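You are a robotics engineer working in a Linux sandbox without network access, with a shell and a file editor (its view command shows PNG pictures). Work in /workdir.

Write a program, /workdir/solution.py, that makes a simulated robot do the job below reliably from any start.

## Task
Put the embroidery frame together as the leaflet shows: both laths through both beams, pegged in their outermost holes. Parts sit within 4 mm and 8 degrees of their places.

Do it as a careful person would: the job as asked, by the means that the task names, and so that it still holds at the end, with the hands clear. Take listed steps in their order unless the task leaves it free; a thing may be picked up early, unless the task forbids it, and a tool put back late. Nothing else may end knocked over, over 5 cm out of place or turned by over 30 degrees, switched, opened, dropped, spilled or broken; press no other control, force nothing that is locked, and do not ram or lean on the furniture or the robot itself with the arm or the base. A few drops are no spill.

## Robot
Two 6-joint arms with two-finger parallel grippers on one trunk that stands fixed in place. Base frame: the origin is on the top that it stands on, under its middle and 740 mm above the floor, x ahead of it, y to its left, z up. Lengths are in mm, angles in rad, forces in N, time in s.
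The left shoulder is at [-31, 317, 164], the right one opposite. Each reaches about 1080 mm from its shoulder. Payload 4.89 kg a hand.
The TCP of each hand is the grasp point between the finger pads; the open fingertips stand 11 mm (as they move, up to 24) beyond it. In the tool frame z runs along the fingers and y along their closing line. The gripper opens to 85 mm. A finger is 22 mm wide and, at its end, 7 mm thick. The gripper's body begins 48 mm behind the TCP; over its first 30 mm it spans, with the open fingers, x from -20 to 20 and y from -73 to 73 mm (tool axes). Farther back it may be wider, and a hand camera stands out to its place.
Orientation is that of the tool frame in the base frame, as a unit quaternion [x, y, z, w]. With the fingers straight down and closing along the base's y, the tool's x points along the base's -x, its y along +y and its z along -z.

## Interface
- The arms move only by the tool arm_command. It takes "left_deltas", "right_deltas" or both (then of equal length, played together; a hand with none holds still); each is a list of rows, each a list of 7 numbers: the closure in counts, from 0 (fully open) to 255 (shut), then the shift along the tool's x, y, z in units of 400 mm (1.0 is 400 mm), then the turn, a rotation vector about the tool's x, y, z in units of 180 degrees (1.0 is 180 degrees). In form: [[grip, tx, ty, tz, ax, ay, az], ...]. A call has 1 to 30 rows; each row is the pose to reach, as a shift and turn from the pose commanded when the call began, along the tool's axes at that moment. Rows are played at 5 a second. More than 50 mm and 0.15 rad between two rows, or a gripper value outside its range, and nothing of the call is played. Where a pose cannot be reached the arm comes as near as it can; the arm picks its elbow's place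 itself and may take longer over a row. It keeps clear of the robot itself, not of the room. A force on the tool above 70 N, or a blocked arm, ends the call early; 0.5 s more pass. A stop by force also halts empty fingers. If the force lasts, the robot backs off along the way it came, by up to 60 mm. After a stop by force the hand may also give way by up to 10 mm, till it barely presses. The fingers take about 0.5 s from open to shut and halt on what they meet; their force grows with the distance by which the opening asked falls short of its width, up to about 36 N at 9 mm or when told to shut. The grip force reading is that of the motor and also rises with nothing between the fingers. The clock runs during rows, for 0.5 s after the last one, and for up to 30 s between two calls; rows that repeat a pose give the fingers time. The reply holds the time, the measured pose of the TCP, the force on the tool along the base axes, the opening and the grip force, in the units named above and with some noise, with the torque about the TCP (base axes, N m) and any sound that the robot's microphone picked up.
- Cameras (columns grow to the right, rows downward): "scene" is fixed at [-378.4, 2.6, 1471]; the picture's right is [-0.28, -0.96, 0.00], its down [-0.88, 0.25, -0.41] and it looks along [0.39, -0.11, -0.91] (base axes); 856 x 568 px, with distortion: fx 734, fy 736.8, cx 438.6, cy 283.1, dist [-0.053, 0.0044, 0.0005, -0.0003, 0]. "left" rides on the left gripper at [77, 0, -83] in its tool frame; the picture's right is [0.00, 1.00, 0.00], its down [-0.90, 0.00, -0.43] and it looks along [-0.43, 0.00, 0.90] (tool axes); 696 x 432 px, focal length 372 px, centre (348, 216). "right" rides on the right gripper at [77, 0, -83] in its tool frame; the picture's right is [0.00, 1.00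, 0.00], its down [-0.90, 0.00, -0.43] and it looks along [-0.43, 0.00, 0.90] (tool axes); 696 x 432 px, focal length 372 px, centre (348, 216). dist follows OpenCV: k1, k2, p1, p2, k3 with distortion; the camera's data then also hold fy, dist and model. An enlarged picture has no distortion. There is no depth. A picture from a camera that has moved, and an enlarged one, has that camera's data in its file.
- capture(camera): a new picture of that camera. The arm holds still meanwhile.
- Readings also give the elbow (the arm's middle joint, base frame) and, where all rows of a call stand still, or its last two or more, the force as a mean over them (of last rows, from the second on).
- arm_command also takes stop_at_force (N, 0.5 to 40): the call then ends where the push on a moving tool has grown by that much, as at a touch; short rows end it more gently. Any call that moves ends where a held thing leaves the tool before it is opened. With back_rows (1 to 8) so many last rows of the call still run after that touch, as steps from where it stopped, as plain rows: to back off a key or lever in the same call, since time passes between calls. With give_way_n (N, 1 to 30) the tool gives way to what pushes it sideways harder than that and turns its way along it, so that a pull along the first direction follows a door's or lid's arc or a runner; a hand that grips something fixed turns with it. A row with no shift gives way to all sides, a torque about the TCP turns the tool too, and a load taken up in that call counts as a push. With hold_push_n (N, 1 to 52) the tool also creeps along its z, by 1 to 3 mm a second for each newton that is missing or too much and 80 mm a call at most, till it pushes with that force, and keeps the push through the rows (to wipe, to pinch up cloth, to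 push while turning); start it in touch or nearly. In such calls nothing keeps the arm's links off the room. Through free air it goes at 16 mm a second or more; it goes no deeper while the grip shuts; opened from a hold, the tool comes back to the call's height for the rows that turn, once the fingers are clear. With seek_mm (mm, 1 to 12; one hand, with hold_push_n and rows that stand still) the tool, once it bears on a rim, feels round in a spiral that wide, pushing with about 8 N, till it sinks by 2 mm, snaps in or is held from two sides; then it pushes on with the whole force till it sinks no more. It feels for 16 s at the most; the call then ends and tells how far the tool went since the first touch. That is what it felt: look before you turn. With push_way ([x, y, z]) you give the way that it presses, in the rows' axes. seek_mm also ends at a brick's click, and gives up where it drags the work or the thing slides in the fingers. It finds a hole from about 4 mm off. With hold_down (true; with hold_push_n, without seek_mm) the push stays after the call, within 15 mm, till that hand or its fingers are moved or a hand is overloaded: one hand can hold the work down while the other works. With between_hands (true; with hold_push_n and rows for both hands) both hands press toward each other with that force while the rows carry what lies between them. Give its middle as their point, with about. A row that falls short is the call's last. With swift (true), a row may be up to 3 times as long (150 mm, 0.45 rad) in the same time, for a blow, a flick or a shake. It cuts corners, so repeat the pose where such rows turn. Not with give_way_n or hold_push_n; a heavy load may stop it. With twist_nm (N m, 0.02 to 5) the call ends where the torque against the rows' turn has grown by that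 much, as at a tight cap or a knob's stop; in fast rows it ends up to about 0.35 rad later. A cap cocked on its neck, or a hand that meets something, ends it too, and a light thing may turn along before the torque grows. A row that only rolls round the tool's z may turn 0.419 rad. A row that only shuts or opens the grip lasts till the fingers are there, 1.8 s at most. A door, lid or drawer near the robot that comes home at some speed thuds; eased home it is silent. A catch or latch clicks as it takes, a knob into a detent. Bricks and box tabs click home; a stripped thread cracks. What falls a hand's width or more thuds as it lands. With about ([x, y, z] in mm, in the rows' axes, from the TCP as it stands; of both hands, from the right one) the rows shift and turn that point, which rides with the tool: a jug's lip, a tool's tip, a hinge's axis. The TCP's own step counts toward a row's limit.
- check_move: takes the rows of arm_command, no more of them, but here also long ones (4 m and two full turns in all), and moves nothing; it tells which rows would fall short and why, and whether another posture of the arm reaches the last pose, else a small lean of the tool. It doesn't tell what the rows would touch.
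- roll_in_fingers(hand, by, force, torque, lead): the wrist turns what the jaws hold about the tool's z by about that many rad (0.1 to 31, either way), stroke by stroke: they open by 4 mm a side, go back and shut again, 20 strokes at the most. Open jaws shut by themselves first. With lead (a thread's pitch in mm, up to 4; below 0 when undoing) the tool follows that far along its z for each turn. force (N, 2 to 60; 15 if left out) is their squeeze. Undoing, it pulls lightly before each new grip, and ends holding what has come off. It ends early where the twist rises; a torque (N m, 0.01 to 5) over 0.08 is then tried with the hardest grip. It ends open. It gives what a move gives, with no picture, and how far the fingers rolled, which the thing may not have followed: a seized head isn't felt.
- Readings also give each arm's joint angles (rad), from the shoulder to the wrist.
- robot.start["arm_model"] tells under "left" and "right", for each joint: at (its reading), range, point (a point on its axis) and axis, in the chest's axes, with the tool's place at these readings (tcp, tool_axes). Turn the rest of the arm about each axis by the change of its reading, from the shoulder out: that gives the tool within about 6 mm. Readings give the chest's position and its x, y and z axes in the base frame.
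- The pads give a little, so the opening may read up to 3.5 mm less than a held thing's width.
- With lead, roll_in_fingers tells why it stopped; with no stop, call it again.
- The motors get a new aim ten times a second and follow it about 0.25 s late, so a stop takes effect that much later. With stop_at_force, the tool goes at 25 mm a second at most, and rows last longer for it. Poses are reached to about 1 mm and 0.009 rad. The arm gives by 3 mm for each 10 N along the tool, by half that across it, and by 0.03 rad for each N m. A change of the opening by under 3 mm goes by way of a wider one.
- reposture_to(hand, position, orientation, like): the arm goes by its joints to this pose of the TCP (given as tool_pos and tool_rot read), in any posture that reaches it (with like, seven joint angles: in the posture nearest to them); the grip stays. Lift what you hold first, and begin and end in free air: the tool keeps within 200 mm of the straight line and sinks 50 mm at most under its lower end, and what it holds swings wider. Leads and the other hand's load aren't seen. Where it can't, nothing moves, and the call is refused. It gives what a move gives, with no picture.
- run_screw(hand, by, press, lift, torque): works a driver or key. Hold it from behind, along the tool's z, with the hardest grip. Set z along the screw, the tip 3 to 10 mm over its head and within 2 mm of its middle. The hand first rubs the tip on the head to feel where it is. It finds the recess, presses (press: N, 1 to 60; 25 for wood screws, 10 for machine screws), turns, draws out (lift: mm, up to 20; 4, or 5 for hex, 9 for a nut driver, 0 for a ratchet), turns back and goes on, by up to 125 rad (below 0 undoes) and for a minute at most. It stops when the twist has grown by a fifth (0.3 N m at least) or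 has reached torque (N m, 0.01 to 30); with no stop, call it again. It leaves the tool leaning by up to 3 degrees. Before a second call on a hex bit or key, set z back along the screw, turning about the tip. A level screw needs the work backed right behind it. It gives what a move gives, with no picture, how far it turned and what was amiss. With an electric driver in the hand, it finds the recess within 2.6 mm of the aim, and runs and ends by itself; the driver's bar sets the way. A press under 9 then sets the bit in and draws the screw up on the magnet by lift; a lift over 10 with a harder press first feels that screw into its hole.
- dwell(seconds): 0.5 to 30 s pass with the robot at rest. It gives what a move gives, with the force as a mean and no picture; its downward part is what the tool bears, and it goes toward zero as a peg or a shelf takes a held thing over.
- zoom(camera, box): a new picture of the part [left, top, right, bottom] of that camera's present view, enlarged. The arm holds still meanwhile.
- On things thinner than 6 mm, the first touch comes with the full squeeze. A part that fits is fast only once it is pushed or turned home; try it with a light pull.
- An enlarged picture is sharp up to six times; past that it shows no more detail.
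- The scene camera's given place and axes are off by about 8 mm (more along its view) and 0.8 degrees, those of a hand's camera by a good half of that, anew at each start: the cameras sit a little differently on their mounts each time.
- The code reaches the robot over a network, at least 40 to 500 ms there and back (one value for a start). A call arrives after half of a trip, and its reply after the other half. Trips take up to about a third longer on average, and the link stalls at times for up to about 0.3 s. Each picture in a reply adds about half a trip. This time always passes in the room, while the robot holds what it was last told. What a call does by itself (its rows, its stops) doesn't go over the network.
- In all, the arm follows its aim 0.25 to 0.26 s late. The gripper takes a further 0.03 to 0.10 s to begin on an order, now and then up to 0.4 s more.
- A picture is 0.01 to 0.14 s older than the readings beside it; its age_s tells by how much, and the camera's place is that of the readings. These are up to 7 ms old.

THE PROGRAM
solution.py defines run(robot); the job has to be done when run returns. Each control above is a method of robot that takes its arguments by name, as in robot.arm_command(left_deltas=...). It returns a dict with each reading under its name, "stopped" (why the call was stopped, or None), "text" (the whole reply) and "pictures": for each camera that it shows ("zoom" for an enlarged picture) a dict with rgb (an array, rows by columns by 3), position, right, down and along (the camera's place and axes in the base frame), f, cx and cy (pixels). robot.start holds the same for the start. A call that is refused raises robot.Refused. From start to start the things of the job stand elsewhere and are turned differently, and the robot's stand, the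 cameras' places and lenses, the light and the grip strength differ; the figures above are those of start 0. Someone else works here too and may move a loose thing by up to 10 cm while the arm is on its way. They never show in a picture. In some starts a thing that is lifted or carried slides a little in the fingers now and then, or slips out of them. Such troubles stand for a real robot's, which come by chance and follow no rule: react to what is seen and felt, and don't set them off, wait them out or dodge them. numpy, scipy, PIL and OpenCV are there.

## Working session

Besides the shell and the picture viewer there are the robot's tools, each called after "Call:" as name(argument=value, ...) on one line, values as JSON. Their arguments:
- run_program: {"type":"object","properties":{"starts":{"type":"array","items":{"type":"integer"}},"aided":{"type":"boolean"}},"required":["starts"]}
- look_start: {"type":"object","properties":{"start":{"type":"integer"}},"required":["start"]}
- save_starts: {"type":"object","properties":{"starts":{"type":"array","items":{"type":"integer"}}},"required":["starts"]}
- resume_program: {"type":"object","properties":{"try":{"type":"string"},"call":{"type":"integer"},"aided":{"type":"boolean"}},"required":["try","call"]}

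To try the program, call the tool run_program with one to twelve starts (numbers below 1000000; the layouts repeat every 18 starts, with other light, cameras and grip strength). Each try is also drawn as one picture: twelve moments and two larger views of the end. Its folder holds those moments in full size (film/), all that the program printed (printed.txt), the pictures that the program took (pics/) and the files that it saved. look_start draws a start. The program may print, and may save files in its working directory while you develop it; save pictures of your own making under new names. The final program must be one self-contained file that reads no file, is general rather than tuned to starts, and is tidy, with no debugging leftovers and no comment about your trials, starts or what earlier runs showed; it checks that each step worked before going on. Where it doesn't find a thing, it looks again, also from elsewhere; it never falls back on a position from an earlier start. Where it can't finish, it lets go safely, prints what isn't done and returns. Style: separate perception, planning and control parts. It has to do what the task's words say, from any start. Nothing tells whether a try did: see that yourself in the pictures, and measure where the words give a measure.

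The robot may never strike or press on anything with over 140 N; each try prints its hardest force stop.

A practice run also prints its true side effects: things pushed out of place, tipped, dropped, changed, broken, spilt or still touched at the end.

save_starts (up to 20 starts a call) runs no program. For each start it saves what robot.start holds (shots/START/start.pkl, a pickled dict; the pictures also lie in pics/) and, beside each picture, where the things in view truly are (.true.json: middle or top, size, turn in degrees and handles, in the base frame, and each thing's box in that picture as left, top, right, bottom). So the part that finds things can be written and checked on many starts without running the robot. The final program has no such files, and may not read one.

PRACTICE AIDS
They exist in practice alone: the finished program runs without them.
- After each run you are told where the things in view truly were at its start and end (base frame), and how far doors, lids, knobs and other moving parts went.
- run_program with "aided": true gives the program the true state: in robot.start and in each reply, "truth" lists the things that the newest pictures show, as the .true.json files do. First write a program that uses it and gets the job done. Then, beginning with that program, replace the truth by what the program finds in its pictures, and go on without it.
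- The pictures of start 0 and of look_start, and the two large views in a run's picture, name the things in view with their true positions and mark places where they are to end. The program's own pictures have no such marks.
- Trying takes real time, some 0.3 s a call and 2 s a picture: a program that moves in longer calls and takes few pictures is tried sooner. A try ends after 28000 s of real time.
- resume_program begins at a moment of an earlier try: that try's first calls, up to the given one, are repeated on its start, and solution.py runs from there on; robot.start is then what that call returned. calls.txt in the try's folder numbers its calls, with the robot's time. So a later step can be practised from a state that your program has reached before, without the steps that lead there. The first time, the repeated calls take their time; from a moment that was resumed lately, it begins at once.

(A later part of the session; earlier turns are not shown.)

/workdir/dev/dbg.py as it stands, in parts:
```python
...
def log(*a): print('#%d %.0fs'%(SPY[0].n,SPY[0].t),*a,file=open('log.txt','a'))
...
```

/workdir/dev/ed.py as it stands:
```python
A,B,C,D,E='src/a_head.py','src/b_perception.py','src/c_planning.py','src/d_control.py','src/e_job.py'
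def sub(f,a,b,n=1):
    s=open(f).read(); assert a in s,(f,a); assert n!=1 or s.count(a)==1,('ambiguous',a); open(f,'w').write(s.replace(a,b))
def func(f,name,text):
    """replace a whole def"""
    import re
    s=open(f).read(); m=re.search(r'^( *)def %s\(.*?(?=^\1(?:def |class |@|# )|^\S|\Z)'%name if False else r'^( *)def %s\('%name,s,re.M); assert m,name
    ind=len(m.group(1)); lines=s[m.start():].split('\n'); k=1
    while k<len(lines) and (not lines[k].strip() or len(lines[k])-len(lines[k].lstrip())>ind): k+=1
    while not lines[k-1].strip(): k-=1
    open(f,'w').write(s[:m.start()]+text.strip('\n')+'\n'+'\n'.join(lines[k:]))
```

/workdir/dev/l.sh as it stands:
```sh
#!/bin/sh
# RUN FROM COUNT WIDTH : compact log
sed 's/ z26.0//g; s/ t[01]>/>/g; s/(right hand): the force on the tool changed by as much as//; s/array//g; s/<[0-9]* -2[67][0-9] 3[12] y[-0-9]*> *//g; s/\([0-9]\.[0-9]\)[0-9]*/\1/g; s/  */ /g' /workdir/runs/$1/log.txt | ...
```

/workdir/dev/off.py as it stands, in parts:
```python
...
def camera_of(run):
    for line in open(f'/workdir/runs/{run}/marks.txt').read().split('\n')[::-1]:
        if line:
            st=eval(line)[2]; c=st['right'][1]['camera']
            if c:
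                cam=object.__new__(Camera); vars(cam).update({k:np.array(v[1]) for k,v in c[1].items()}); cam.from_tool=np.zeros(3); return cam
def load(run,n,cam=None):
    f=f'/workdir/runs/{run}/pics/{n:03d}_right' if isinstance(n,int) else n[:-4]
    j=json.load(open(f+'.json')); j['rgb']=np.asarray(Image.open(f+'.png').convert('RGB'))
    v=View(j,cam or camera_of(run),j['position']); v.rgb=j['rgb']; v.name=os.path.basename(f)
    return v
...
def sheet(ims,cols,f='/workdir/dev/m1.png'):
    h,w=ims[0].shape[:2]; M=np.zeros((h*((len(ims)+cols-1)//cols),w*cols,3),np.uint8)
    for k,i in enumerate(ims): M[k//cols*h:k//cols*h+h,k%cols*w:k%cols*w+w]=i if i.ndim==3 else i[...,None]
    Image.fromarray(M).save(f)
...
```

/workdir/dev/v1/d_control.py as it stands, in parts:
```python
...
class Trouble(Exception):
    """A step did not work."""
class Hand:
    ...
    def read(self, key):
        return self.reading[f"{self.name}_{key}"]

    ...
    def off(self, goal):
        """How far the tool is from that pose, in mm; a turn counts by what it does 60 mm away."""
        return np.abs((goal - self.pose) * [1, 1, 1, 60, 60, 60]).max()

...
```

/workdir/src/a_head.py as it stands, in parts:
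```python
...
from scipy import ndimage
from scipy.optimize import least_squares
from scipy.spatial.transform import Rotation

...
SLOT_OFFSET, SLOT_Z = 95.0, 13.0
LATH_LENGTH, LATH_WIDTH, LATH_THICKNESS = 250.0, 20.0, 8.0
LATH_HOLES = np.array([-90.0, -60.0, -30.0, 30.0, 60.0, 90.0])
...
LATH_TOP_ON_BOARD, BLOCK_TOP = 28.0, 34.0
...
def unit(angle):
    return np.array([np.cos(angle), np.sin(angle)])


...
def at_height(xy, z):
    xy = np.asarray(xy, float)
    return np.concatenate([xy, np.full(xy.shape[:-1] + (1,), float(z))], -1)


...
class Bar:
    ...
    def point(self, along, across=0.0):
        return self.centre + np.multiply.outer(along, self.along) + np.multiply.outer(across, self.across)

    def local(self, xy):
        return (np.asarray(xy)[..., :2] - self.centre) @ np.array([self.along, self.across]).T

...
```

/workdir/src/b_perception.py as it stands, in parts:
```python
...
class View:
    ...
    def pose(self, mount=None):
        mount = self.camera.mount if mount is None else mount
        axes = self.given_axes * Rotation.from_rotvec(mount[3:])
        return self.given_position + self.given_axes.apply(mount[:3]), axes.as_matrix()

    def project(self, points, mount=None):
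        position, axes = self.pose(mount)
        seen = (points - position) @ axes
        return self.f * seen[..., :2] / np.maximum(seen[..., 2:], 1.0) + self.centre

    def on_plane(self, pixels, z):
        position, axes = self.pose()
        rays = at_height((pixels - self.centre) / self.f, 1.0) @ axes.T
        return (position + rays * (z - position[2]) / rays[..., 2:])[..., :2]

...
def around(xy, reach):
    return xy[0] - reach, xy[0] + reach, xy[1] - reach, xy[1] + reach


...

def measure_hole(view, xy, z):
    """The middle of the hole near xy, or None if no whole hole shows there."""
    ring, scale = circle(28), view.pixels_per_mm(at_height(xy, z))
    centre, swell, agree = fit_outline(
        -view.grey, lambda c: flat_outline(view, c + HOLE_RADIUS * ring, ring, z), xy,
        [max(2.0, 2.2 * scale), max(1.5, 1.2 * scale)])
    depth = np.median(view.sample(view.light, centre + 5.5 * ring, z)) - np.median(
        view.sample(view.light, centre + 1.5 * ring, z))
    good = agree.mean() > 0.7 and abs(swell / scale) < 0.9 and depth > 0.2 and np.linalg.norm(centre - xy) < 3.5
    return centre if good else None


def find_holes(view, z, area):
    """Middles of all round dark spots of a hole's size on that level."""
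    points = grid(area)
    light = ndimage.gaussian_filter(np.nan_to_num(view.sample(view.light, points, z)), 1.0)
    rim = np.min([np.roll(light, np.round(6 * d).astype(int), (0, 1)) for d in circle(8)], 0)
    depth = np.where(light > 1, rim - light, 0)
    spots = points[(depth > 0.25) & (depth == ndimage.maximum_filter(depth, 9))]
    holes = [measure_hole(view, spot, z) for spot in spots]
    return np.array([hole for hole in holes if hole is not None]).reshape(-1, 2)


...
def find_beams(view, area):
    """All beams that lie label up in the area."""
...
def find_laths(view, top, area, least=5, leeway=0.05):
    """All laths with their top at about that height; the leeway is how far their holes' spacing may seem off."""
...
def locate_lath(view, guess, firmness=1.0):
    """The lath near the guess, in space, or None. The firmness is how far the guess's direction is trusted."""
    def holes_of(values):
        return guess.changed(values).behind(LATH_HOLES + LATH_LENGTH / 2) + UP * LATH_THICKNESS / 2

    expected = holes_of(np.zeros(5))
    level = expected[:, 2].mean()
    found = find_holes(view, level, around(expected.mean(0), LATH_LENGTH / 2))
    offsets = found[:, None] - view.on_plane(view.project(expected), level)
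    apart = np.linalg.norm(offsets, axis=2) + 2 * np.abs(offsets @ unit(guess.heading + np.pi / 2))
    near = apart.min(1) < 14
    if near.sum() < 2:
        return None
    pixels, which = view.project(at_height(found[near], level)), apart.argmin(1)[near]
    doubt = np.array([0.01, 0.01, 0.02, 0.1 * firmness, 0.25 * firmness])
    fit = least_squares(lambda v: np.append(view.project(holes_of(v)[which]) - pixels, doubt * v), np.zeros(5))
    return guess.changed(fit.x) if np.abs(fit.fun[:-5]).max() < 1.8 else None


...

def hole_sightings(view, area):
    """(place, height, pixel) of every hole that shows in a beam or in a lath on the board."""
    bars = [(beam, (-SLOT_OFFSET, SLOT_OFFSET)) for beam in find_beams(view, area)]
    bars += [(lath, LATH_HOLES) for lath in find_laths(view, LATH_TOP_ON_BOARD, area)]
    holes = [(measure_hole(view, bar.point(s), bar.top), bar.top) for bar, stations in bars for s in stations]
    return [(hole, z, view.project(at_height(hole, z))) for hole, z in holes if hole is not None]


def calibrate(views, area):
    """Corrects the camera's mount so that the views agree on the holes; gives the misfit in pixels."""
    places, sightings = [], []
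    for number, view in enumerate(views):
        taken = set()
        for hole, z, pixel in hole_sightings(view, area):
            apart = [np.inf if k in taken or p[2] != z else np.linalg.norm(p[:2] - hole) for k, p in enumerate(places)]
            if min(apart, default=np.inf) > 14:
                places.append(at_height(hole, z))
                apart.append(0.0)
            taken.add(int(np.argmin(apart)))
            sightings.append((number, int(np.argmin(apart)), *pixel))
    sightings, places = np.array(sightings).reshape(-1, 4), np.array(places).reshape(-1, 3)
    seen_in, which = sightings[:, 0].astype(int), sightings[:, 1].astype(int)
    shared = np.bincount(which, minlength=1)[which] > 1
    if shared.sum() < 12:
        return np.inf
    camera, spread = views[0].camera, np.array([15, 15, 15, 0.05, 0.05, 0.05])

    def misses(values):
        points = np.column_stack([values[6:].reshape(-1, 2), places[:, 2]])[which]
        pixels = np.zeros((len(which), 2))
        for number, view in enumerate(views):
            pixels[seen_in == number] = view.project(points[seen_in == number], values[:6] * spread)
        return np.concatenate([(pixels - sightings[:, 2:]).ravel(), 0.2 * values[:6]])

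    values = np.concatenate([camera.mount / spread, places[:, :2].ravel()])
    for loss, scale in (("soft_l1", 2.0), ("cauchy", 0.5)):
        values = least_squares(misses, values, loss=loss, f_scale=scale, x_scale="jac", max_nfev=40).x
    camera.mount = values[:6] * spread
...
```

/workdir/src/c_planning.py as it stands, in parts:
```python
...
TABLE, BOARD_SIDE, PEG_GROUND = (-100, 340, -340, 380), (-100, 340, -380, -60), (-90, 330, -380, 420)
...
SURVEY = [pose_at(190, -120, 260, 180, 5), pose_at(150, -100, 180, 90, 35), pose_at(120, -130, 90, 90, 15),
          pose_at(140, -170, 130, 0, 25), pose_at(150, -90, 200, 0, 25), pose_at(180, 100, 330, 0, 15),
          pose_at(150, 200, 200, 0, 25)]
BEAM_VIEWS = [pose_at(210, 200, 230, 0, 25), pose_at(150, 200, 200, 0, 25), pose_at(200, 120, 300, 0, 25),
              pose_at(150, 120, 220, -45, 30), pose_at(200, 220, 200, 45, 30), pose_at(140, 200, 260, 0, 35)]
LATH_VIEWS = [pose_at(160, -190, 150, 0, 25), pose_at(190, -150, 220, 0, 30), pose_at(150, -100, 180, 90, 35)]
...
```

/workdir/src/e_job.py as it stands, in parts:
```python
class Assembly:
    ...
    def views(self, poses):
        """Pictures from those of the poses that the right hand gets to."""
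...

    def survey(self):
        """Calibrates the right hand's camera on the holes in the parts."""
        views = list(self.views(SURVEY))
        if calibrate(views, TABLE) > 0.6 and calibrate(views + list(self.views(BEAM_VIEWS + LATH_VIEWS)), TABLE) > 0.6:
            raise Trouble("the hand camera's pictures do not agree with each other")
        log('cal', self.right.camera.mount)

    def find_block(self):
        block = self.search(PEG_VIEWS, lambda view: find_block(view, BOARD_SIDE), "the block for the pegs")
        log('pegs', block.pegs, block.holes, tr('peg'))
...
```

```bash
cd /workdir; dev/l.sh 056_start210 0 16; for r in 200 201 211; do echo == $r; n=$(grep -m1 TROUBLE runs/056_start$r/log.txt | cut -d' ' -f1 | tr -d '#'); dev/l.sh 056_start$r $((n-16)) 12; done
```

```text
#0 0s MARK 0
#2 11s MARK 1
#16 31s cal [-51.0 -4.7 -0.5 -0. -0.0 0. ]
#16 31s MARK 2
#18 37s pegs [([ 76.8, -266.8]), ([ 126.6, -267.2]), ([ 176.4, -267.8]), ([ 226.0, -268.2])] [] 
#26 51s beams (84.4 100.3 -17.1d) (92.9 241.9 18.5d) rel [-33.6 137.8] <84 143 13 y-107> <92 285 13 y-72>
#31 58s STOP right [76.3 103.8 48.1 | -17.0 0.1 0.1] for [76.4 103.5 31.3 | -16.9 0.0 0.1] [ 0.3 -0.6 1.5]
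#31 58s TROUBLE <84 143 13 y-107> <92 285 13 y-72> <110 -158 24 y-90> <109 -210 24 y-90> 
#35 65s pegs [([ 76.9, -266.5 ]), ([ 126.8, -266.9 ]), ([ 176.5, -267.4]), ([ 226.2, -267.8 ])] [] 
#43 80s beams (84.2 99.9 -17.1d) (92.8 241.6 18.5d) rel [-33.6 137.9] <84 143 13 y-107> <92 285 13 y-72>
#48 86s STOP right [75.1 104.4 48.4 | -16.8 0.2 0.1] for [75.3 105.3 31.4 | -16.9 0.0 0.2] [-0.7 -0.2 0.3]
#48 86s TROUBLE <84 143 13 y-107> <92 285 13 y-72> <110 -158 24 y-90> <109 -210 24 y-90> 
#52 93s pegs [([ 77.0, -266.8]), ([ 126.9, -267.2]), ([ 176.5, -267.7]), ([ 226.1, -268.1])] [] 
#60 108s beams (84.4 100.0 -17.1d) (93.0 242.0 18.5d) rel [-33.6 138.2] <84 143 13 y-107> <92 285 13 y-72>
#64 113s STOP right [74.4 101.4 48.2 | -17.1 0.0 0.0] for [74.7 102.8 30.7 | -17.1 -0.0 0.0] [-1.3 -1.3 1.8]
#64 113s TROUBLE <83 143 13 y-107> <92 285 13 y-72> <110 -158 24 y-90> <109 -210 24 y-90> 
== 200
#152 276s depth 85.8 (39.1 155.8 -80.1d z16.0) <39 156 12 y-170> <220 232 13 y-170>
#158 285s grip [46.7 112.2 30.4 | -80.1 28.0 0.0]
#161 290s stroke 130.0 [1.2 0.4 0.7]
#165 296s STOP right [39.6 156.3 85.3 | -79.7 27.0 -0.1] for [48.0 109.6 77.7 | -79.9 25.0 0.0] [0.5 0.3 0. ]
#166 297s STOP right [39.6 156.2 85.3 | -79.7 27.0 -0.1] for [45.1 126.1 112.0 | -79.9 15.0 0.0] [ 0.3 -0.3 -0.3]
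#167 298s STOP right [39.6 156.2 85.3 | -79.7 27.0 -0.1] for [47.9 110.2 137.6 | -79.9 25.0 0.0] [ 0.8 -0.6 0.6]
#167 298s TROUBLE <124 227 13 y-80> <119 258 13 y-80> <32 199 13 y-170> <220 232 13 y-170> 
#168 298s STOP right [39.6 156.2 85.3 | -79.7 27.0 -0.1] for [39.0 156.1 100.1 | -79.9 27.1 0.0] [0.3 0.2 0.6]
#175 317s pegs [([ 60.9, -270.7]), ([ 110.6, -271.2]), ([ 160.5, -271.8]), ([ 210.2, -272.5 ])] [] 
#183 333s beams (123.8 227.0 10.0d) (118.2 258.4 10.0d) rel [-0.0 31.9] <124 227 13 y-80> <119 258 13 y-80>
#185 336s NOT FOUND a lath [193.7 -109.9 201.0 | 0.1 25.0 -0.0]
#189 341s beams (123.8 226.8 10.0d) (118.2 258.3 10.0d) rel [-0.0 31.9] <124 227 13 y-80> <119 258 13 y-80>
== 201
#143 230s sight (123.4 226.8 10.2d) (117.8 258.2 10.3d) <124 227 13 y-80> <118 258 13 y-80>
#151 242s TROUBLE <124 227 13 y-80> <118 258 13 y-80> <109 -160 60 y-91> <220 233 13 y-170> 
#152 245s STOP right [73.2 -159.6 40.5 | -0.4 28.2 0.0] for [73.1 -159.5 14.9 | -0.5 28.0 0.0] 1 [ 0.6 -0.1 0.4]
#161 265s pegs [([ 33.2 , -268.6]), ([ 81.9, -269.5]), ([ 132.8, -270.1]), ([ 182.1, -270.4])] [] 
#165 272s beams (123.7 226.9 10.3d) (118.0 258.4 10.3d) rel [-0. 31.9] <124 227 13 y-80> <118 259 13 y-80>
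#173 296s sight (123.3 226.9 10.3d) (117.7 258.4 10.3d) <124 227 13 y-80> <118 259 13 y-80>
#184 311s track [-0.0 -0.7 -0.2] 0.0
#186 316s track [ 0.1 -0.0 0.0] 0.0
#191 324s enter 0.3 True 41.9 13.0 [-0.3 0. -0.1]
#196 330s depth 42.1 (48.3 112.8 -79.4d z16.0) <48 112 10 y-170 t2> <220 232 13 y-170>
#203 339s grip [48.5 111.3 30.4 | -79.4 28.0 0.0]
#206 344s stroke 86.8 [ 0.2 -0.8 3.6]
== 211
#55 70s STOP right [152.2 301.8 42.2 | 6.1 24.9 -0.1] for [151.7 301.9 33.2 | 6.0 25.0 -0.0] [-0.1 -0.1 -0.4]
#55 70s TROUBLE <100 156 13 y-90> <126 249 13 y-85> <108 -160 24 y-90> <108 -212 24 y-90> 
#59 77s pegs [([ 33.3, -269.8]), ([ 82.2, -270.1]), ([ 133.3, -270.1]), ([ 183.0, -269.8])] [] 
#63 84s beams (99.8 156.7 -0.1d) (126.1 249.4 4.9d) rel [26.0 92.7] <100 156 13 y-90> <126 249 13 y-85>
#71 94s held (126.1 249.5 4.9d) (126.1 249.4 4.9d)
#78 104s NOT FOUND both beams [193.3 202.2 162.9 | 0.1 24.9 0.1]
#80 105s beams (99.8 156.4 -0.1d) (99.4 219.2 -0.0d) rel [-0.6 62.8] <100 156 13 y-90> <99 219 13 y-90>
#86 120s beams (99.8 151.3 -0.2d) (98.8 183.4 -0.2d) rel [-1.1 32.0] <100 152 13 y-90> <99 184 13 y-90>
#96 134s beams (93.1 151.4 -0.1d) (93.3 183.7 -0.1d) rel [ 0.0 32.2] <93 152 13 y-90> <94 184 13 y-90>
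#104 157s sight (93.3 151.8 -0.1d) (93.5 183.8 -0.1d) <93 152 13 y-90> <94 184 13 y-90>
#112 169s track [-0.1 0.4 1.0] 0.4
#114 174s track [-0.1 0.0 -0.1] -0.0
```

View /workdir/runs/056_start210/film.png

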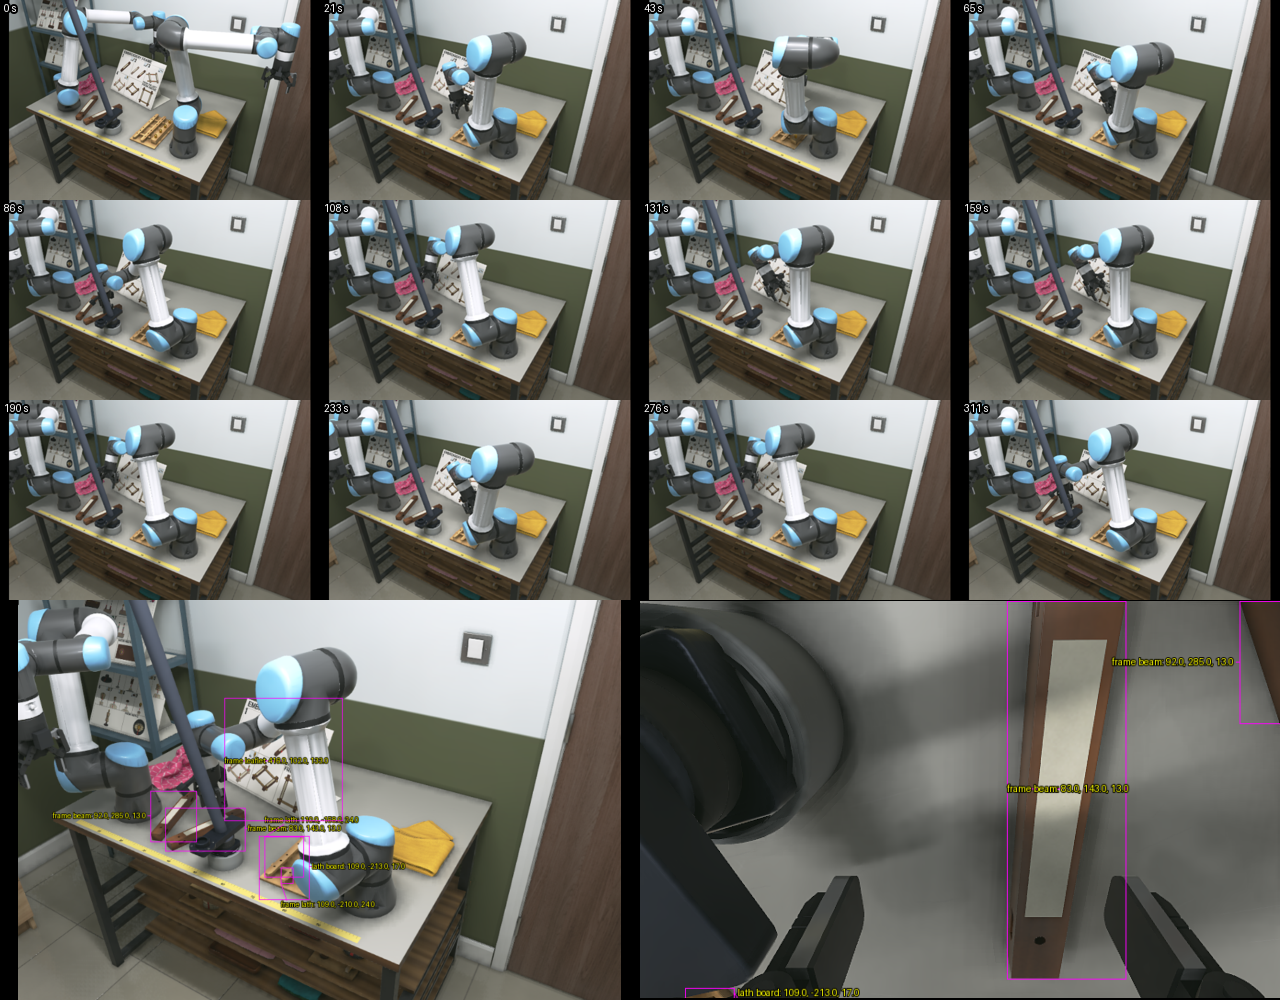

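```bash
cd /workdir && ls runs/056_start210/pics | grep png | head -12 | tr '\n' ' '; cat > dev/x.py <<'E'
exec(open('/workdir/dev/off.py').read())
import sys
run='056_start210'
cam=camera_of(run); print(cam.mount); cam.mount=np.zeros(6)
fs=sorted(glob.glob(f'/workdir/runs/{run}/pics/*_right.png'))
fs=[f for f in fs if int(os.path.basename(f)[:3])>0][:7]
vs=[load(run,f,cam) for f in fs]
sheet([cv2.resize(v.rgb,None,fx=.6,fy=.6,interpolation=cv2.INTER_AREA) for v in vs],3)
for v in vs:
    S=hole_sightings(v,TABLE); print(v.name,v.given_position,len(S),[tuple(np.round(s[0]).astype(int).tolist()) for s in S])
print(calibrate(vs,TABLE),cam.mount)
E
python dev/x.py; grep -h " cal " runs/05[46]*/log.txt | cut -c1-70
```

```text
000_left.png 000_right.png 000_scene.png 006_right.png 008_right.png 011_right.png 013_right.png 016_right.png 018_right.png 020_right.png 023_right.png 025_right.png [-51.01  -4.72  -0.5   -0.    -0.01   0.  ]
006_right [ 258.6 -119.7  349.7] 14 [(168, 105), (-13, 160), (194, -221), (164, -221), (133, -221), (73, -221), (43, -221), (12, -221), (194, -169), (164, -169), (134, -169), (73, -168), (43, -168), (13, -168)]
008_right [ 149.5 -114.8  291.4] 12 [(188, -207), (159, -206), (129, -206), (69, -206), (39, -206), (9, -206), (189, -155), (159, -155), (129, -155), (69, -154), (39, -154), (9, -154)]
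011_right [ 119.1 -182.4  189.9] 12 [(190, -207), (160, -206), (130, -206), (70, -206), (39, -206), (9, -206), (190, -155), (160, -154), (130, -154), (70, -154), (40, -154), (9, -153)]
013_right [ 104.5 -170.2  237.7] 12 [(202, -202), (172, -202), (142, -202), (83, -201), (53, -201), (23, -201), (203, -150), (173, -150), (143, -150), (83, -150), (53, -149), (23, -149)]
016_right [115.  -90.9 308.1] 12 [(177, 124), (202, -150), (173, -150), (143, -149), (83, -149), (53, -149), (23, -149), (172, -201), (142, -201), (83, -201), (53, -201), (23, -200)]
018_right [127.1  99.5 430.3] 16 [(177, 125), (-4, 180), (185, 325), (4, 264), (203, -200), (173, -200), (143, -200), (83, -200), (53, -199), (24, -199), (203, -149), (173, -149), (143, -148), (84, -148), (54, -148), (24, -148)]
020_right [113.3 201.8 307.9] 3 [(177, 124), (-4, 180), (5, 264)]
0.1397963157607582 [-19.84  -3.48   0.06  -0.    -0.01   0.  ]
#16 33s cal [ 1.68  1.28 -4.49 -0.01  0.    0.  ]
#17 35s cal [ 0.91 -1.9  -5.76 -0.    0.    0.  ]
#16 33s cal [-2.03 -0.91  5.16  0.01  0.   -0.01]
#16 32s cal [ 5.2  -1.46 -2.79 -0.01  0.    0.  ]
#17 33s cal [ 1.3   1.6  -1.59  0.   -0.01  0.  ]
#16 33s cal [ 0.15  3.92  7.26  0.   -0.   -0.  ]
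#17 31s cal [  0.73   3.47 -12.77   0.     0.     0.01]
#16 31s cal [-0.49 -2.09 -0.98  0.    0.    0.  ]
#16 32s cal [ 0.67  4.2   7.9  -0.    0.01 -0.  ]
#17 34s cal [ 2.76 -2.1  -9.56 -0.02  0.   -0.  ]
#16 31s cal [ 3.64  2.11 11.43 -0.01  0.    0.  ]
#16 33s cal [-1.27 -0.56  8.02 -0.    0.01  0.  ]
#16 33s cal [-2.13 -1.08  5.12  0.01  0.   -0.01]
#16 32s cal [ 5.15 -1.39 -2.81 -0.01  0.    0.  ]
#17 31s cal [  1.27   3.34 -12.94   0.     0.     0.01]
#16 31s cal [-0.52 -2.05 -0.89  0.    0.    0.  ]
#16 31s cal [-51.01  -4.72  -0.5   -0.    -0.01   0.  ]
#16 31s cal [ 0.92 -0.18 -5.48 -0.01  0.01  0.  ]
#16 30s cal [0.63 0.88 0.38 0.   0.01 0.  ]
#16 37s cal [ 2.56 -0.66 -2.85 -0.    0.01 -0.  ]
```

View /workdir/dev/m1.png

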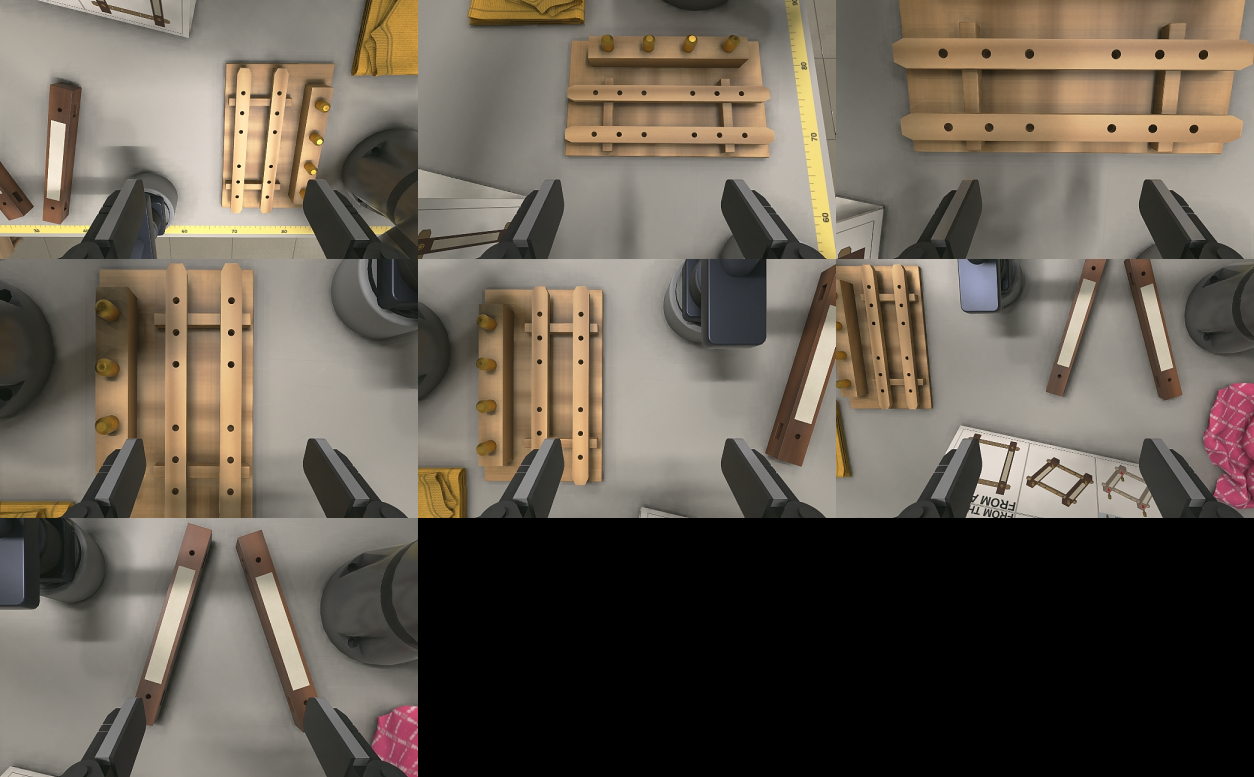

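```bash
cd /workdir && cat > dev/x.py <<'E'
exec(open('/workdir/dev/ed.py').read())
func(B,'hole_sightings','''def hole_sightings(view, area):
    """Rows of pixel and height for every hole that shows in a beam or in a lath on the board."""
    bars = [(beam, (-SLOT_OFFSET, SLOT_OFFSET)) for beam in find_beams(view, area)]
    bars += [(lath, LATH_HOLES) for lath in find_laths(view, LATH_TOP_ON_BOARD, area)]
    holes = [(measure_hole(view, bar.point(s), bar.top), bar.top) for bar, stations in bars for s in stations]
    return np.reshape([(*view.project(at_height(hole, z)), z) for hole, z in holes if hole is not None], (-1, 3))


def match_sightings(views, sightings):
    """The places of the holes, and which of them each sighting shows; the mount may be well off to one side."""
    def places_with(shift):
        mount = np.pad(shift, (0, 4))
        return np.concatenate([np.column_stack([view.on_plane(rows[:, :2], rows[:, 2:], mount), rows[:, 2]])
                               for view, rows in zip(views, sightings)])

    choices = map(places_with, product(np.arange(-18.0, 19, 3), repeat=2))
    places = max(choices, key=lambda places: np.exp(-pdist(places, "sqeuclidean") / 40).sum())
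    which = fclusterdata(places, 14, "distance", method="average") - 1
    return np.array([np.median(places[which == k], 0) for k in range(which.max() + 1)]), which
''')
func(B,'calibrate','''def calibrate(views, area):
    """Corrects the camera's mount so that the views agree on the holes; gives the misfit in pixels."""
    sightings = [hole_sightings(view, area) for view in views]
    if sum(len(rows) >= 6 for rows in sightings) < 4:
        return np.inf
    places, which = match_sightings(views, sightings)
    seen_in = np.repeat(np.arange(len(views)), list(map(len, sightings)))
    spread = np.array([15, 15, 15, 0.05, 0.05, 0.05])

    def misses(values):
        points = np.column_stack([values[6:].reshape(-1, 2), places[:, 2]])[which]
        errors = [view.project(points[seen_in == number], values[:6] * spread) - sightings[number][:, :2]
                  for number, view in enumerate(views)]
        return np.append(np.concatenate(errors), 0.2 * values[:6])

    values = np.append(np.zeros(6), places[:, :2])
    for loss, scale in (("soft_l1", 2.0), ("cauchy", 0.5)):
        values = least_squares(misses, values, loss=loss, f_scale=scale, x_scale="jac", max_nfev=60).x
    views[0].camera.mount = values[:6] * spread
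    shared = np.bincount(which)[which] > 1
    return np.percentile(np.linalg.norm(misses(values)[:-6].reshape(-1, 2), axis=1)[shared], 75)
''')
sub(B,'''    def on_plane(self, pixels, z):
        position, axes = self.pose()''','''    def on_plane(self, pixels, z, mount=None):
        position, axes = self.pose(mount)''')
sub(A,'from scipy.optimize import least_squares\n','from scipy.cluster.hierarchy import fclusterdata\nfrom scipy.optimize import least_squares\nfrom scipy.spatial.distance import pdist\n')
E
python dev/x.py && cat > dev/t_cal2.py <<'E'
import os; os.environ['OMP_NUM_THREADS']='1'; os.environ['OPENBLAS_NUM_THREADS']='1'
exec(open('/workdir/dev/off.py').read())
import time
def one(run):
    try: cam=camera_of(run)
    except Exception: return None
    if cam is None: return None
    old=cam.mount.copy(); cam.mount=np.zeros(6)
    fs=sorted(glob.glob(f'/workdir/runs/{run}/pics/*_right.png'))
    fs=[f for f in fs if int(os.path.basename(f)[:3])>0][:7]
    vs=[load(run,f,cam) for f in fs]; t=time.time()
    m=calibrate(vs,TABLE); new=cam.mount.copy(); t=time.time()-t
    rng=np.random.default_rng(abs(hash(run))%1000); a=rng.uniform(0,6.3); d=np.array([*12*unit(a),rng.choice([-16,16])])
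    for v in vs: v.given_position=v.given_position+v.given_axes.apply(new[:3]-d)
    cam.mount=np.zeros(6); m2=calibrate(vs,TABLE)
    return '%s misfit %.2f diff %.2f | made-up: %.2f diff %.2f | %.1fs %s'%(run,m,np.abs(new-old)[:3].max(),m2,np.abs(cam.mount[:3]-d).max(),t,new[:3] if np.abs(new-old)[:3].max()>1 else '')
if __name__=='__main__':
    from multiprocessing import Pool
    runs=sorted(os.path.basename(r) for p in ('049','050','054','056') for r in glob.glob(f'/workdir/runs/{p}_*'))
    seen=set(); runs=[r for r in runs if not (r[4:] in seen or seen.add(r[4:]))]
    for o in Pool(os.cpu_count()).imap(one,runs):
        if o: print(o)
E
nproc; timeout 550 python dev/t_cal2.py
```

```text
2
049_start10 misfit 0.19 diff 0.32 | made-up: inf diff 16.00 | 1.4s 
049_start13 misfit 0.23 diff 1.15 | made-up: inf diff 16.00 | 1.3s [-3.28  4.84 -5.44]
049_start15 misfit 0.27 diff 0.44 | made-up: inf diff 16.00 | 1.3s 
049_start18 misfit 0.23 diff 0.96 | made-up: inf diff 16.00 | 1.2s 
049_start19 misfit 0.35 diff 1.13 | made-up: inf diff 16.00 | 1.3s [-2.62 -0.47 -2.65]
049_start22 misfit 0.22 diff 0.99 | made-up: inf diff 16.00 | 1.3s 
049_start23 misfit 0.22 diff 1.26 | made-up: inf diff 16.00 | 1.3s [ 1.8  -0.56  6.21]
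049_start25 misfit 0.27 diff 0.96 | made-up: inf diff 16.00 | 1.4s 
049_start27 misfit 0.18 diff 0.27 | made-up: inf diff 16.00 | 1.4s 
049_start29 misfit 0.28 diff 1.03 | made-up: inf diff 16.00 | 1.2s [-4.77 -3.41 -6.64]
049_start6 misfit inf diff 13.62 | made-up: 0.26 diff 12.21 | 1.1s [0. 0. 0.]
049_start8 misfit 0.32 diff 0.89 | made-up: inf diff 16.00 | 1.2s 
054_start198 misfit 0.13 diff 0.88 | made-up: inf diff 16.00 | 1.2s 
054_start199 misfit 0.21 diff 0.87 | made-up: inf diff 16.00 | 1.2s 
054_start200 misfit 0.36 diff 1.06 | made-up: inf diff 16.00 | 1.2s [-2.52 -1.97  5.2 ]
054_start201 misfit 0.31 diff 0.80 | made-up: inf diff 16.00 | 1.2s 
054_start202 misfit 0.22 diff 0.82 | made-up: inf diff 16.00 | 1.2s 
054_start203 misfit 0.29 diff 0.90 | made-up: inf diff 16.00 | 1.2s 
054_start204 misfit inf diff 12.77 | made-up: 0.20 diff 13.36 | 1.0s [0. 0. 0.]
054_start205 misfit 0.29 diff 1.09 | made-up: inf diff 16.00 | 1.2s [ 0.6  -1.58 -0.9 ]
054_start206 misfit 0.16 diff 0.38 | made-up: inf diff 16.00 | 1.2s 
054_start207 misfit 0.22 diff 1.32 | made-up: inf diff 16.00 | 1.3s [ 3.18 -3.42 -9.47]
054_start208 misfit 0.09 diff 0.83 | made-up: inf diff 16.00 | 1.2s 
054_start209 misfit 0.28 diff 1.07 | made-up: inf diff 16.00 | 1.3s [-0.93 -1.63  7.82]
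056_start210 misfit 0.26 diff 43.80 | made-up: inf diff 16.00 | 1.3s [-7.21 -4.48 -0.12]
056_start211 misfit 0.32 diff 0.72 | made-up: inf diff 16.00 | 1.2s 
056_start212 misfit 0.25 diff 1.00 | made-up: inf diff 16.00 | 1.2s [-0.03 -0.12  0.44]
056_start213 misfit 0.27 diff 0.79 | made-up: inf diff 16.00 | 1.2s 
```

```bash
cd /workdir && cat > dev/x.py <<'E'
exec(open('/workdir/dev/ed.py').read())
func(B,'hole_sightings','''def hole_sightings(view, area):
    """Rows of pixel and height for every hole that shows in a beam or in a lath on the board."""
    bars = find_beams(view, area) + find_laths(view, LATH_TOP_ON_BOARD, area, leeway=0.14)
    holes = {top: find_holes(view, top, area) for top in {bar.top for bar in bars}}
    points = np.reshape([at_height(hole, bar.top) for bar in bars for hole in holes[bar.top]
                         if (np.abs(bar.local(hole)) < [115, 4]).all()], (-1, 3))
    return np.column_stack([view.project(points), points[:, 2]])
''')
sub(B,'mount = np.pad(shift, (0, 4))','mount = views[0].camera.mount + np.pad(shift, (0, 4))')
sub(B,'''    spread = np.array([15, 15, 15, 0.05, 0.05, 0.05])
''','''    camera, spread = views[0].camera, np.array([15, 15, 15, 0.05, 0.05, 0.05])
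''')
sub(B,'values = np.append(np.zeros(6), places[:, :2])','values = np.append(camera.mount / spread, places[:, :2])')
sub(B,'views[0].camera.mount = values[:6] * spread','camera.mount = values[:6] * spread')
func(E,'survey','''    def survey(self):
        """Calibrates the right hand's camera on the holes in the parts: roughly, and then from the better guess."""
        views = list(self.views(SURVEY))
        calibrate(views, TABLE)
        if calibrate(views, TABLE) > 0.7 and calibrate(views + list(self.views(BEAM_VIEWS + LATH_VIEWS)), TABLE) > 0.7:
            self.right.camera.mount = np.zeros(6)
            raise Trouble("the hand camera's pictures do not agree with each other")
        log('cal', self.right.camera.mount)
''')
sub('dev/t_cal2.py','m=calibrate(vs,TABLE);','calibrate(vs,TABLE); m=calibrate(vs,TABLE);')
sub('dev/t_cal2.py','m2=calibrate(vs,TABLE)','calibrate(vs,TABLE); m2=calibrate(vs,TABLE)')
sub('dev/t_cal2.py','[-16,16]','[-20,20]')
sub('dev/t_cal2.py',"new[:3] if np.abs(new-old)[:3].max()>1 else ''","(new-old)[:3]")
E
python dev/x.py && timeout 570 python dev/t_cal2.py; cat runs/056_start210/pics/006_right.json
```

```text
049_start10 misfit 0.19 diff 0.32 | made-up: 0.19 diff 0.00 | 3.2s [-0.32 -0.12  0.1 ]
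049_start13 misfit 0.24 diff 1.14 | made-up: 0.24 diff 0.00 | 3.0s [-0.14 -1.14  0.07]
049_start15 misfit 0.34 diff 1.09 | made-up: 0.34 diff 0.00 | 3.1s [ 0.38  1.09 -0.08]
049_start18 misfit 0.23 diff 0.96 | made-up: 0.23 diff 0.00 | 3.0s [-0.96 -0.76 -0.26]
049_start19 misfit 0.35 diff 1.13 | made-up: 0.35 diff 0.00 | 3.2s [0.34 1.13 0.92]
049_start22 misfit 0.41 diff 0.57 | made-up: 0.41 diff 0.00 | 3.1s [ 0.03  0.04 -0.57]
049_start23 misfit 0.22 diff 1.27 | made-up: 0.22 diff 0.00 | 3.2s [-0.32 -1.27 -0.58]
049_start25 misfit 0.27 diff 0.96 | made-up: 0.27 diff 0.00 | 3.4s [-0.16  0.96  0.34]
049_start27 misfit 0.20 diff 0.32 | made-up: 0.20 diff 0.00 | 3.3s [-0.08  0.32  0.06]
049_start29 misfit 0.30 diff 1.02 | made-up: 0.30 diff 0.00 | 3.0s [-1.02  0.73  0.56]
049_start6 misfit 0.26 diff 1.41 | made-up: 0.26 diff 0.00 | 3.2s [-1.09  0.82 -1.41]
049_start8 misfit 0.32 diff 0.89 | made-up: 0.32 diff 0.00 | 3.1s [-0.43 -0.89 -0.16]
054_start198 misfit 0.13 diff 0.88 | made-up: 0.13 diff 0.00 | 3.1s [-0.11  0.88  0.29]
054_start199 misfit 0.21 diff 0.92 | made-up: 0.21 diff 0.00 | 3.1s [-0.92  0.23  0.49]
054_start200 misfit 0.37 diff 1.09 | made-up: 0.37 diff 0.00 | 3.0s [-0.5  -1.09 -0.05]
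054_start201 misfit 0.31 diff 0.80 | made-up: 0.31 diff 0.00 | 3.2s [-0.8   0.36  0.02]
054_start202 misfit 0.22 diff 0.82 | made-up: 0.22 diff 0.00 | 3.1s [ 0.82 -0.27 -0.73]
054_start203 misfit 0.30 diff 0.87 | made-up: 0.30 diff 0.00 | 3.1s [-0.12 -0.87 -0.1 ]
054_start204 misfit 0.20 diff 1.50 | made-up: 0.20 diff 0.00 | 2.9s [ 0.79 -1.5  -0.59]
054_start205 misfit 0.29 diff 1.09 | made-up: 0.29 diff 0.00 | 2.9s [1.09 0.51 0.08]
054_start206 misfit 0.18 diff 0.37 | made-up: 0.18 diff 0.00 | 3.0s [ 0.07  0.37 -0.17]
054_start207 misfit 0.32 diff 1.00 | made-up: 0.32 diff 0.00 | 3.1s [ 0.11 -1.    0.01]
054_start208 misfit 0.16 diff 0.93 | made-up: 0.16 diff 0.00 | 2.9s [-0.93 -0.19 -0.17]
054_start209 misfit 0.32 diff 1.12 | made-up: 0.32 diff 0.00 | 3.2s [ 0.25 -1.12 -0.41]
056_start210 misfit 0.26 diff 43.80 | made-up: 0.26 diff 0.00 | 3.1s [43.8   0.23  0.39]
056_start211 misfit 0.32 diff 0.72 | made-up: 0.32 diff 0.00 | 3.0s [ 0.23 -0.23  0.72]
056_start212 misfit 0.28 diff 0.99 | made-up: 0.28 diff 0.00 | 3.2s [-0.65 -0.99  0.05]
056_start213 misfit 0.27 diff 0.79 | made-up: 0.27 diff 0.00 | 3.1s [0.47 0.79 0.36]
{"position": [258.6, -119.7, 349.7], "right": [0.0005, -1.0, -0.0012], "down": [-0.9354, -0.0009, 0.3535], "along": [-0.3535, 0.0009, -0.9354], "f": 372.3, "cx": 348.0, "cy": 216.0, "age_s": 0.041}
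```

```bash
cd /workdir && grep -n capture runs/056_start201/calls.txt | sed -n 25,40p | tr '\n' ';'; cat > dev/x.py <<'E'
exec(open('/workdir/dev/off.py').read())
run='056_start201'
calls=[l.split() for l in open(f'/workdir/runs/{run}/calls.txt') if l[0].isdigit()]
caps=[int(c[0]) for c in calls if c[-1]=='capture']
fs=sorted(glob.glob(f'/workdir/runs/{run}/pics/*_right.png'),key=lambda f:int(os.path.basename(f).split('_')[0]))[1:]
print(len(caps),len(fs))
vs=[load(run,fs[caps.index(n)]) for n in (151,184)]
sheet([v.rgb for v in vs],2)
for v in vs:
    print(v.name,v.given_position)
    print(find_holes(v,63,(-40,260,-200,-120)))
E
python dev/x.py
```

```text
132:132 198.2 s capture;143:143 230.0 s capture;145:145 234.0 s capture;151:151 242.3 s capture;161:161 264.7 s capture;163:163 268.7 s capture;165:165 272.2 s capture;173:173 295.7 s capture;175:175 299.7 s capture;184:184 311.0 s capture;186:186 316.2 s capture;196:196 329.9 s capture;212:212 350.3 s capture;225:225 367.6 s capture;235:235 394.7 s capture;245:245 413.6 s capture;78 78
182_right [  43.4 -158.7  185.1]
[[  17.43 -157.66]]
219_right [  42.5 -158.6  183.9]
[[  17.22 -157.7 ]
 [  47.08 -157.69]]
```

View /workdir/dev/m1.png

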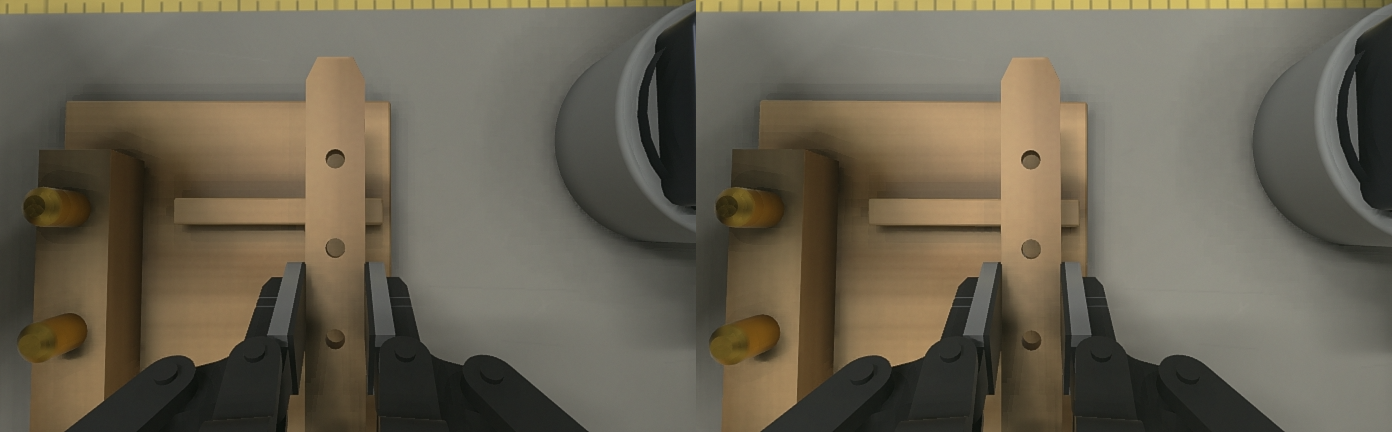

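```bash
cd /workdir && cat > dev/x.py <<'E'
exec(open('/workdir/dev/ed.py').read())
sub(B,'''def measure_hole(view, xy, z):
    """The middle of the hole near xy, or None if no whole hole shows there."""''','''def measure_hole(view, xy, z, contrast=0.2):
    """The middle of the hole near xy, or None if no whole hole shows there that much darker than its rim."""''')
sub(B,'and depth > 0.2 and','and depth > contrast and')
sub(B,'def find_holes(view, z, area):','def find_holes(view, z, area, contrast=0.2):')
sub(B,'(depth > 0.25) &','(depth > 1.25 * contrast) &')
sub(B,'holes = [measure_hole(view, spot, z) for spot in spots]','holes = [measure_hole(view, spot, z, contrast) for spot in spots]')
sub(B,'found = find_holes(view, level, around(expected.mean(0), LATH_LENGTH / 2))','found = find_holes(view, level, around(expected.mean(0), LATH_LENGTH / 2), contrast=0.07)')
E
python dev/x.py; cat >> dev/off.py <<'E'

def by_call(run):
    """call number -> picture file"""
    caps=[int(l.split()[0]) for l in open(f'/workdir/runs/{run}/calls.txt') if l[0].isdigit() and l.split()[-1]=='capture']
    fs=sorted(glob.glob(f'/workdir/runs/{run}/pics/*_right.png'),key=lambda f:int(os.path.basename(f).split('_')[0]))[1:]
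    return dict(zip(caps,fs))
E
cat > dev/x.py <<'E'
exec(open('/workdir/dev/off.py').read())
for run in sorted(os.path.basename(r) for p in ('054','056') for r in glob.glob(f'/workdir/runs/{p}_*')):
    P=by_call(run); cam=camera_of(run); out=[]
    for l in open(f'/workdir/runs/{run}/log.txt'):
        if ' track ' in l or (run=='056_start201' and l.startswith('#151 ')):
            v=load(run,P[int(l.split()[0][1:])],cam); z=63 if v.given_position[2]>170 else 29
            ns=[]
            for c in (0.2,0.1,0.07):
                H=find_holes(v,z,around(v.given_position[:2],160),c); px=v.project(at_height(H,z)); on=np.abs(px[:,0]-348)<30
                ns.append('%d+%d'%(on.sum(),((~on)&(np.abs(px[:,0]-348)<60)).sum()))
            out.append('/'.join(ns))
    print(run,'  '.join(out))
E
python dev/x.py
```

```text
054_start198 4+0/4+0/4+0  3+0/3+0/3+0  2+0/2+0/2+0  2+0/2+0/2+0
054_start199 2+0/3+0/3+0  3+0/3+0/3+0  4+0/4+0/4+0  3+0/4+0/4+0  2+0/2+0/3+0  2+0/2+0/2+0
054_start200 3+0/4+0/4+0  3+0/3+0/4+0  2+0/3+0/3+0  2+0/2+0/2+0
054_start201 3+0/4+0/4+0  3+0/3+0/3+0  2+0/2+0/2+0  2+0/2+0/2+0
054_start202 4+0/4+0/4+0  3+0/3+0/3+0  2+0/2+0/3+0  2+0/2+0/2+0
054_start203 2+0/3+0/3+0  2+0/2+0/2+0  2+0/3+0/3+0  2+0/2+0/2+0
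054_start204 3+0/3+0/4+0  3+0/3+0/3+0  2+0/2+0/2+0  2+0/2+0/2+0
054_start205 4+0/4+0/4+0  3+0/3+0/4+0  2+0/3+0/3+0  2+0/2+0/2+0
054_start206 2+0/3+0/3+0  2+0/2+0/2+0  2+0/2+0/3+0  2+0/2+0/2+0
054_start207 3+0/4+0/4+0  3+0/3+0/3+0  2+0/2+0/2+0  2+0/2+0/2+0
054_start208 3+1/3+1/3+1  2+0/2+0/3+0  2+0/3+0/3+0  2+0/2+0/2+0
054_start209 3+0/3+0/3+0  2+0/3+0/3+0  2+0/3+0/3+0  2+0/2+0/2+0
056_start200 4+0/4+0/4+0  3+0/3+0/4+0  2+0/3+0/3+0  2+0/2+0/2+0
056_start201 4+0/4+0/4+0  3+0/3+0/4+0  2+0/2+0/2+0  2+0/2+0/3+0  2+0/2+0/2+0
056_start204 3+0/3+0/4+0  3+0/3+0/3+0  3+0/3+0/4+0  2+0/2+0/2+0  2+0/2+0/2+0
056_start205 4+0/4+0/4+0  3+0/3+0/3+0  2+0/3+0/3+0  2+0/2+0/2+0
056_start210 
056_start211 2+0/3+0/3+0  3+0/3+0/3+0  2+0/2+0/2+0  2+0/2+0/2+0
056_start212 4+0/4+0/4+0  3+0/3+0/4+0  2+0/3+0/3+0  2+0/2+0/2+0
056_start213 2+1/3+1/3+1  3+0/3+0/3+0  2+0/2+0/3+0  2+0/2+0/2+0
```

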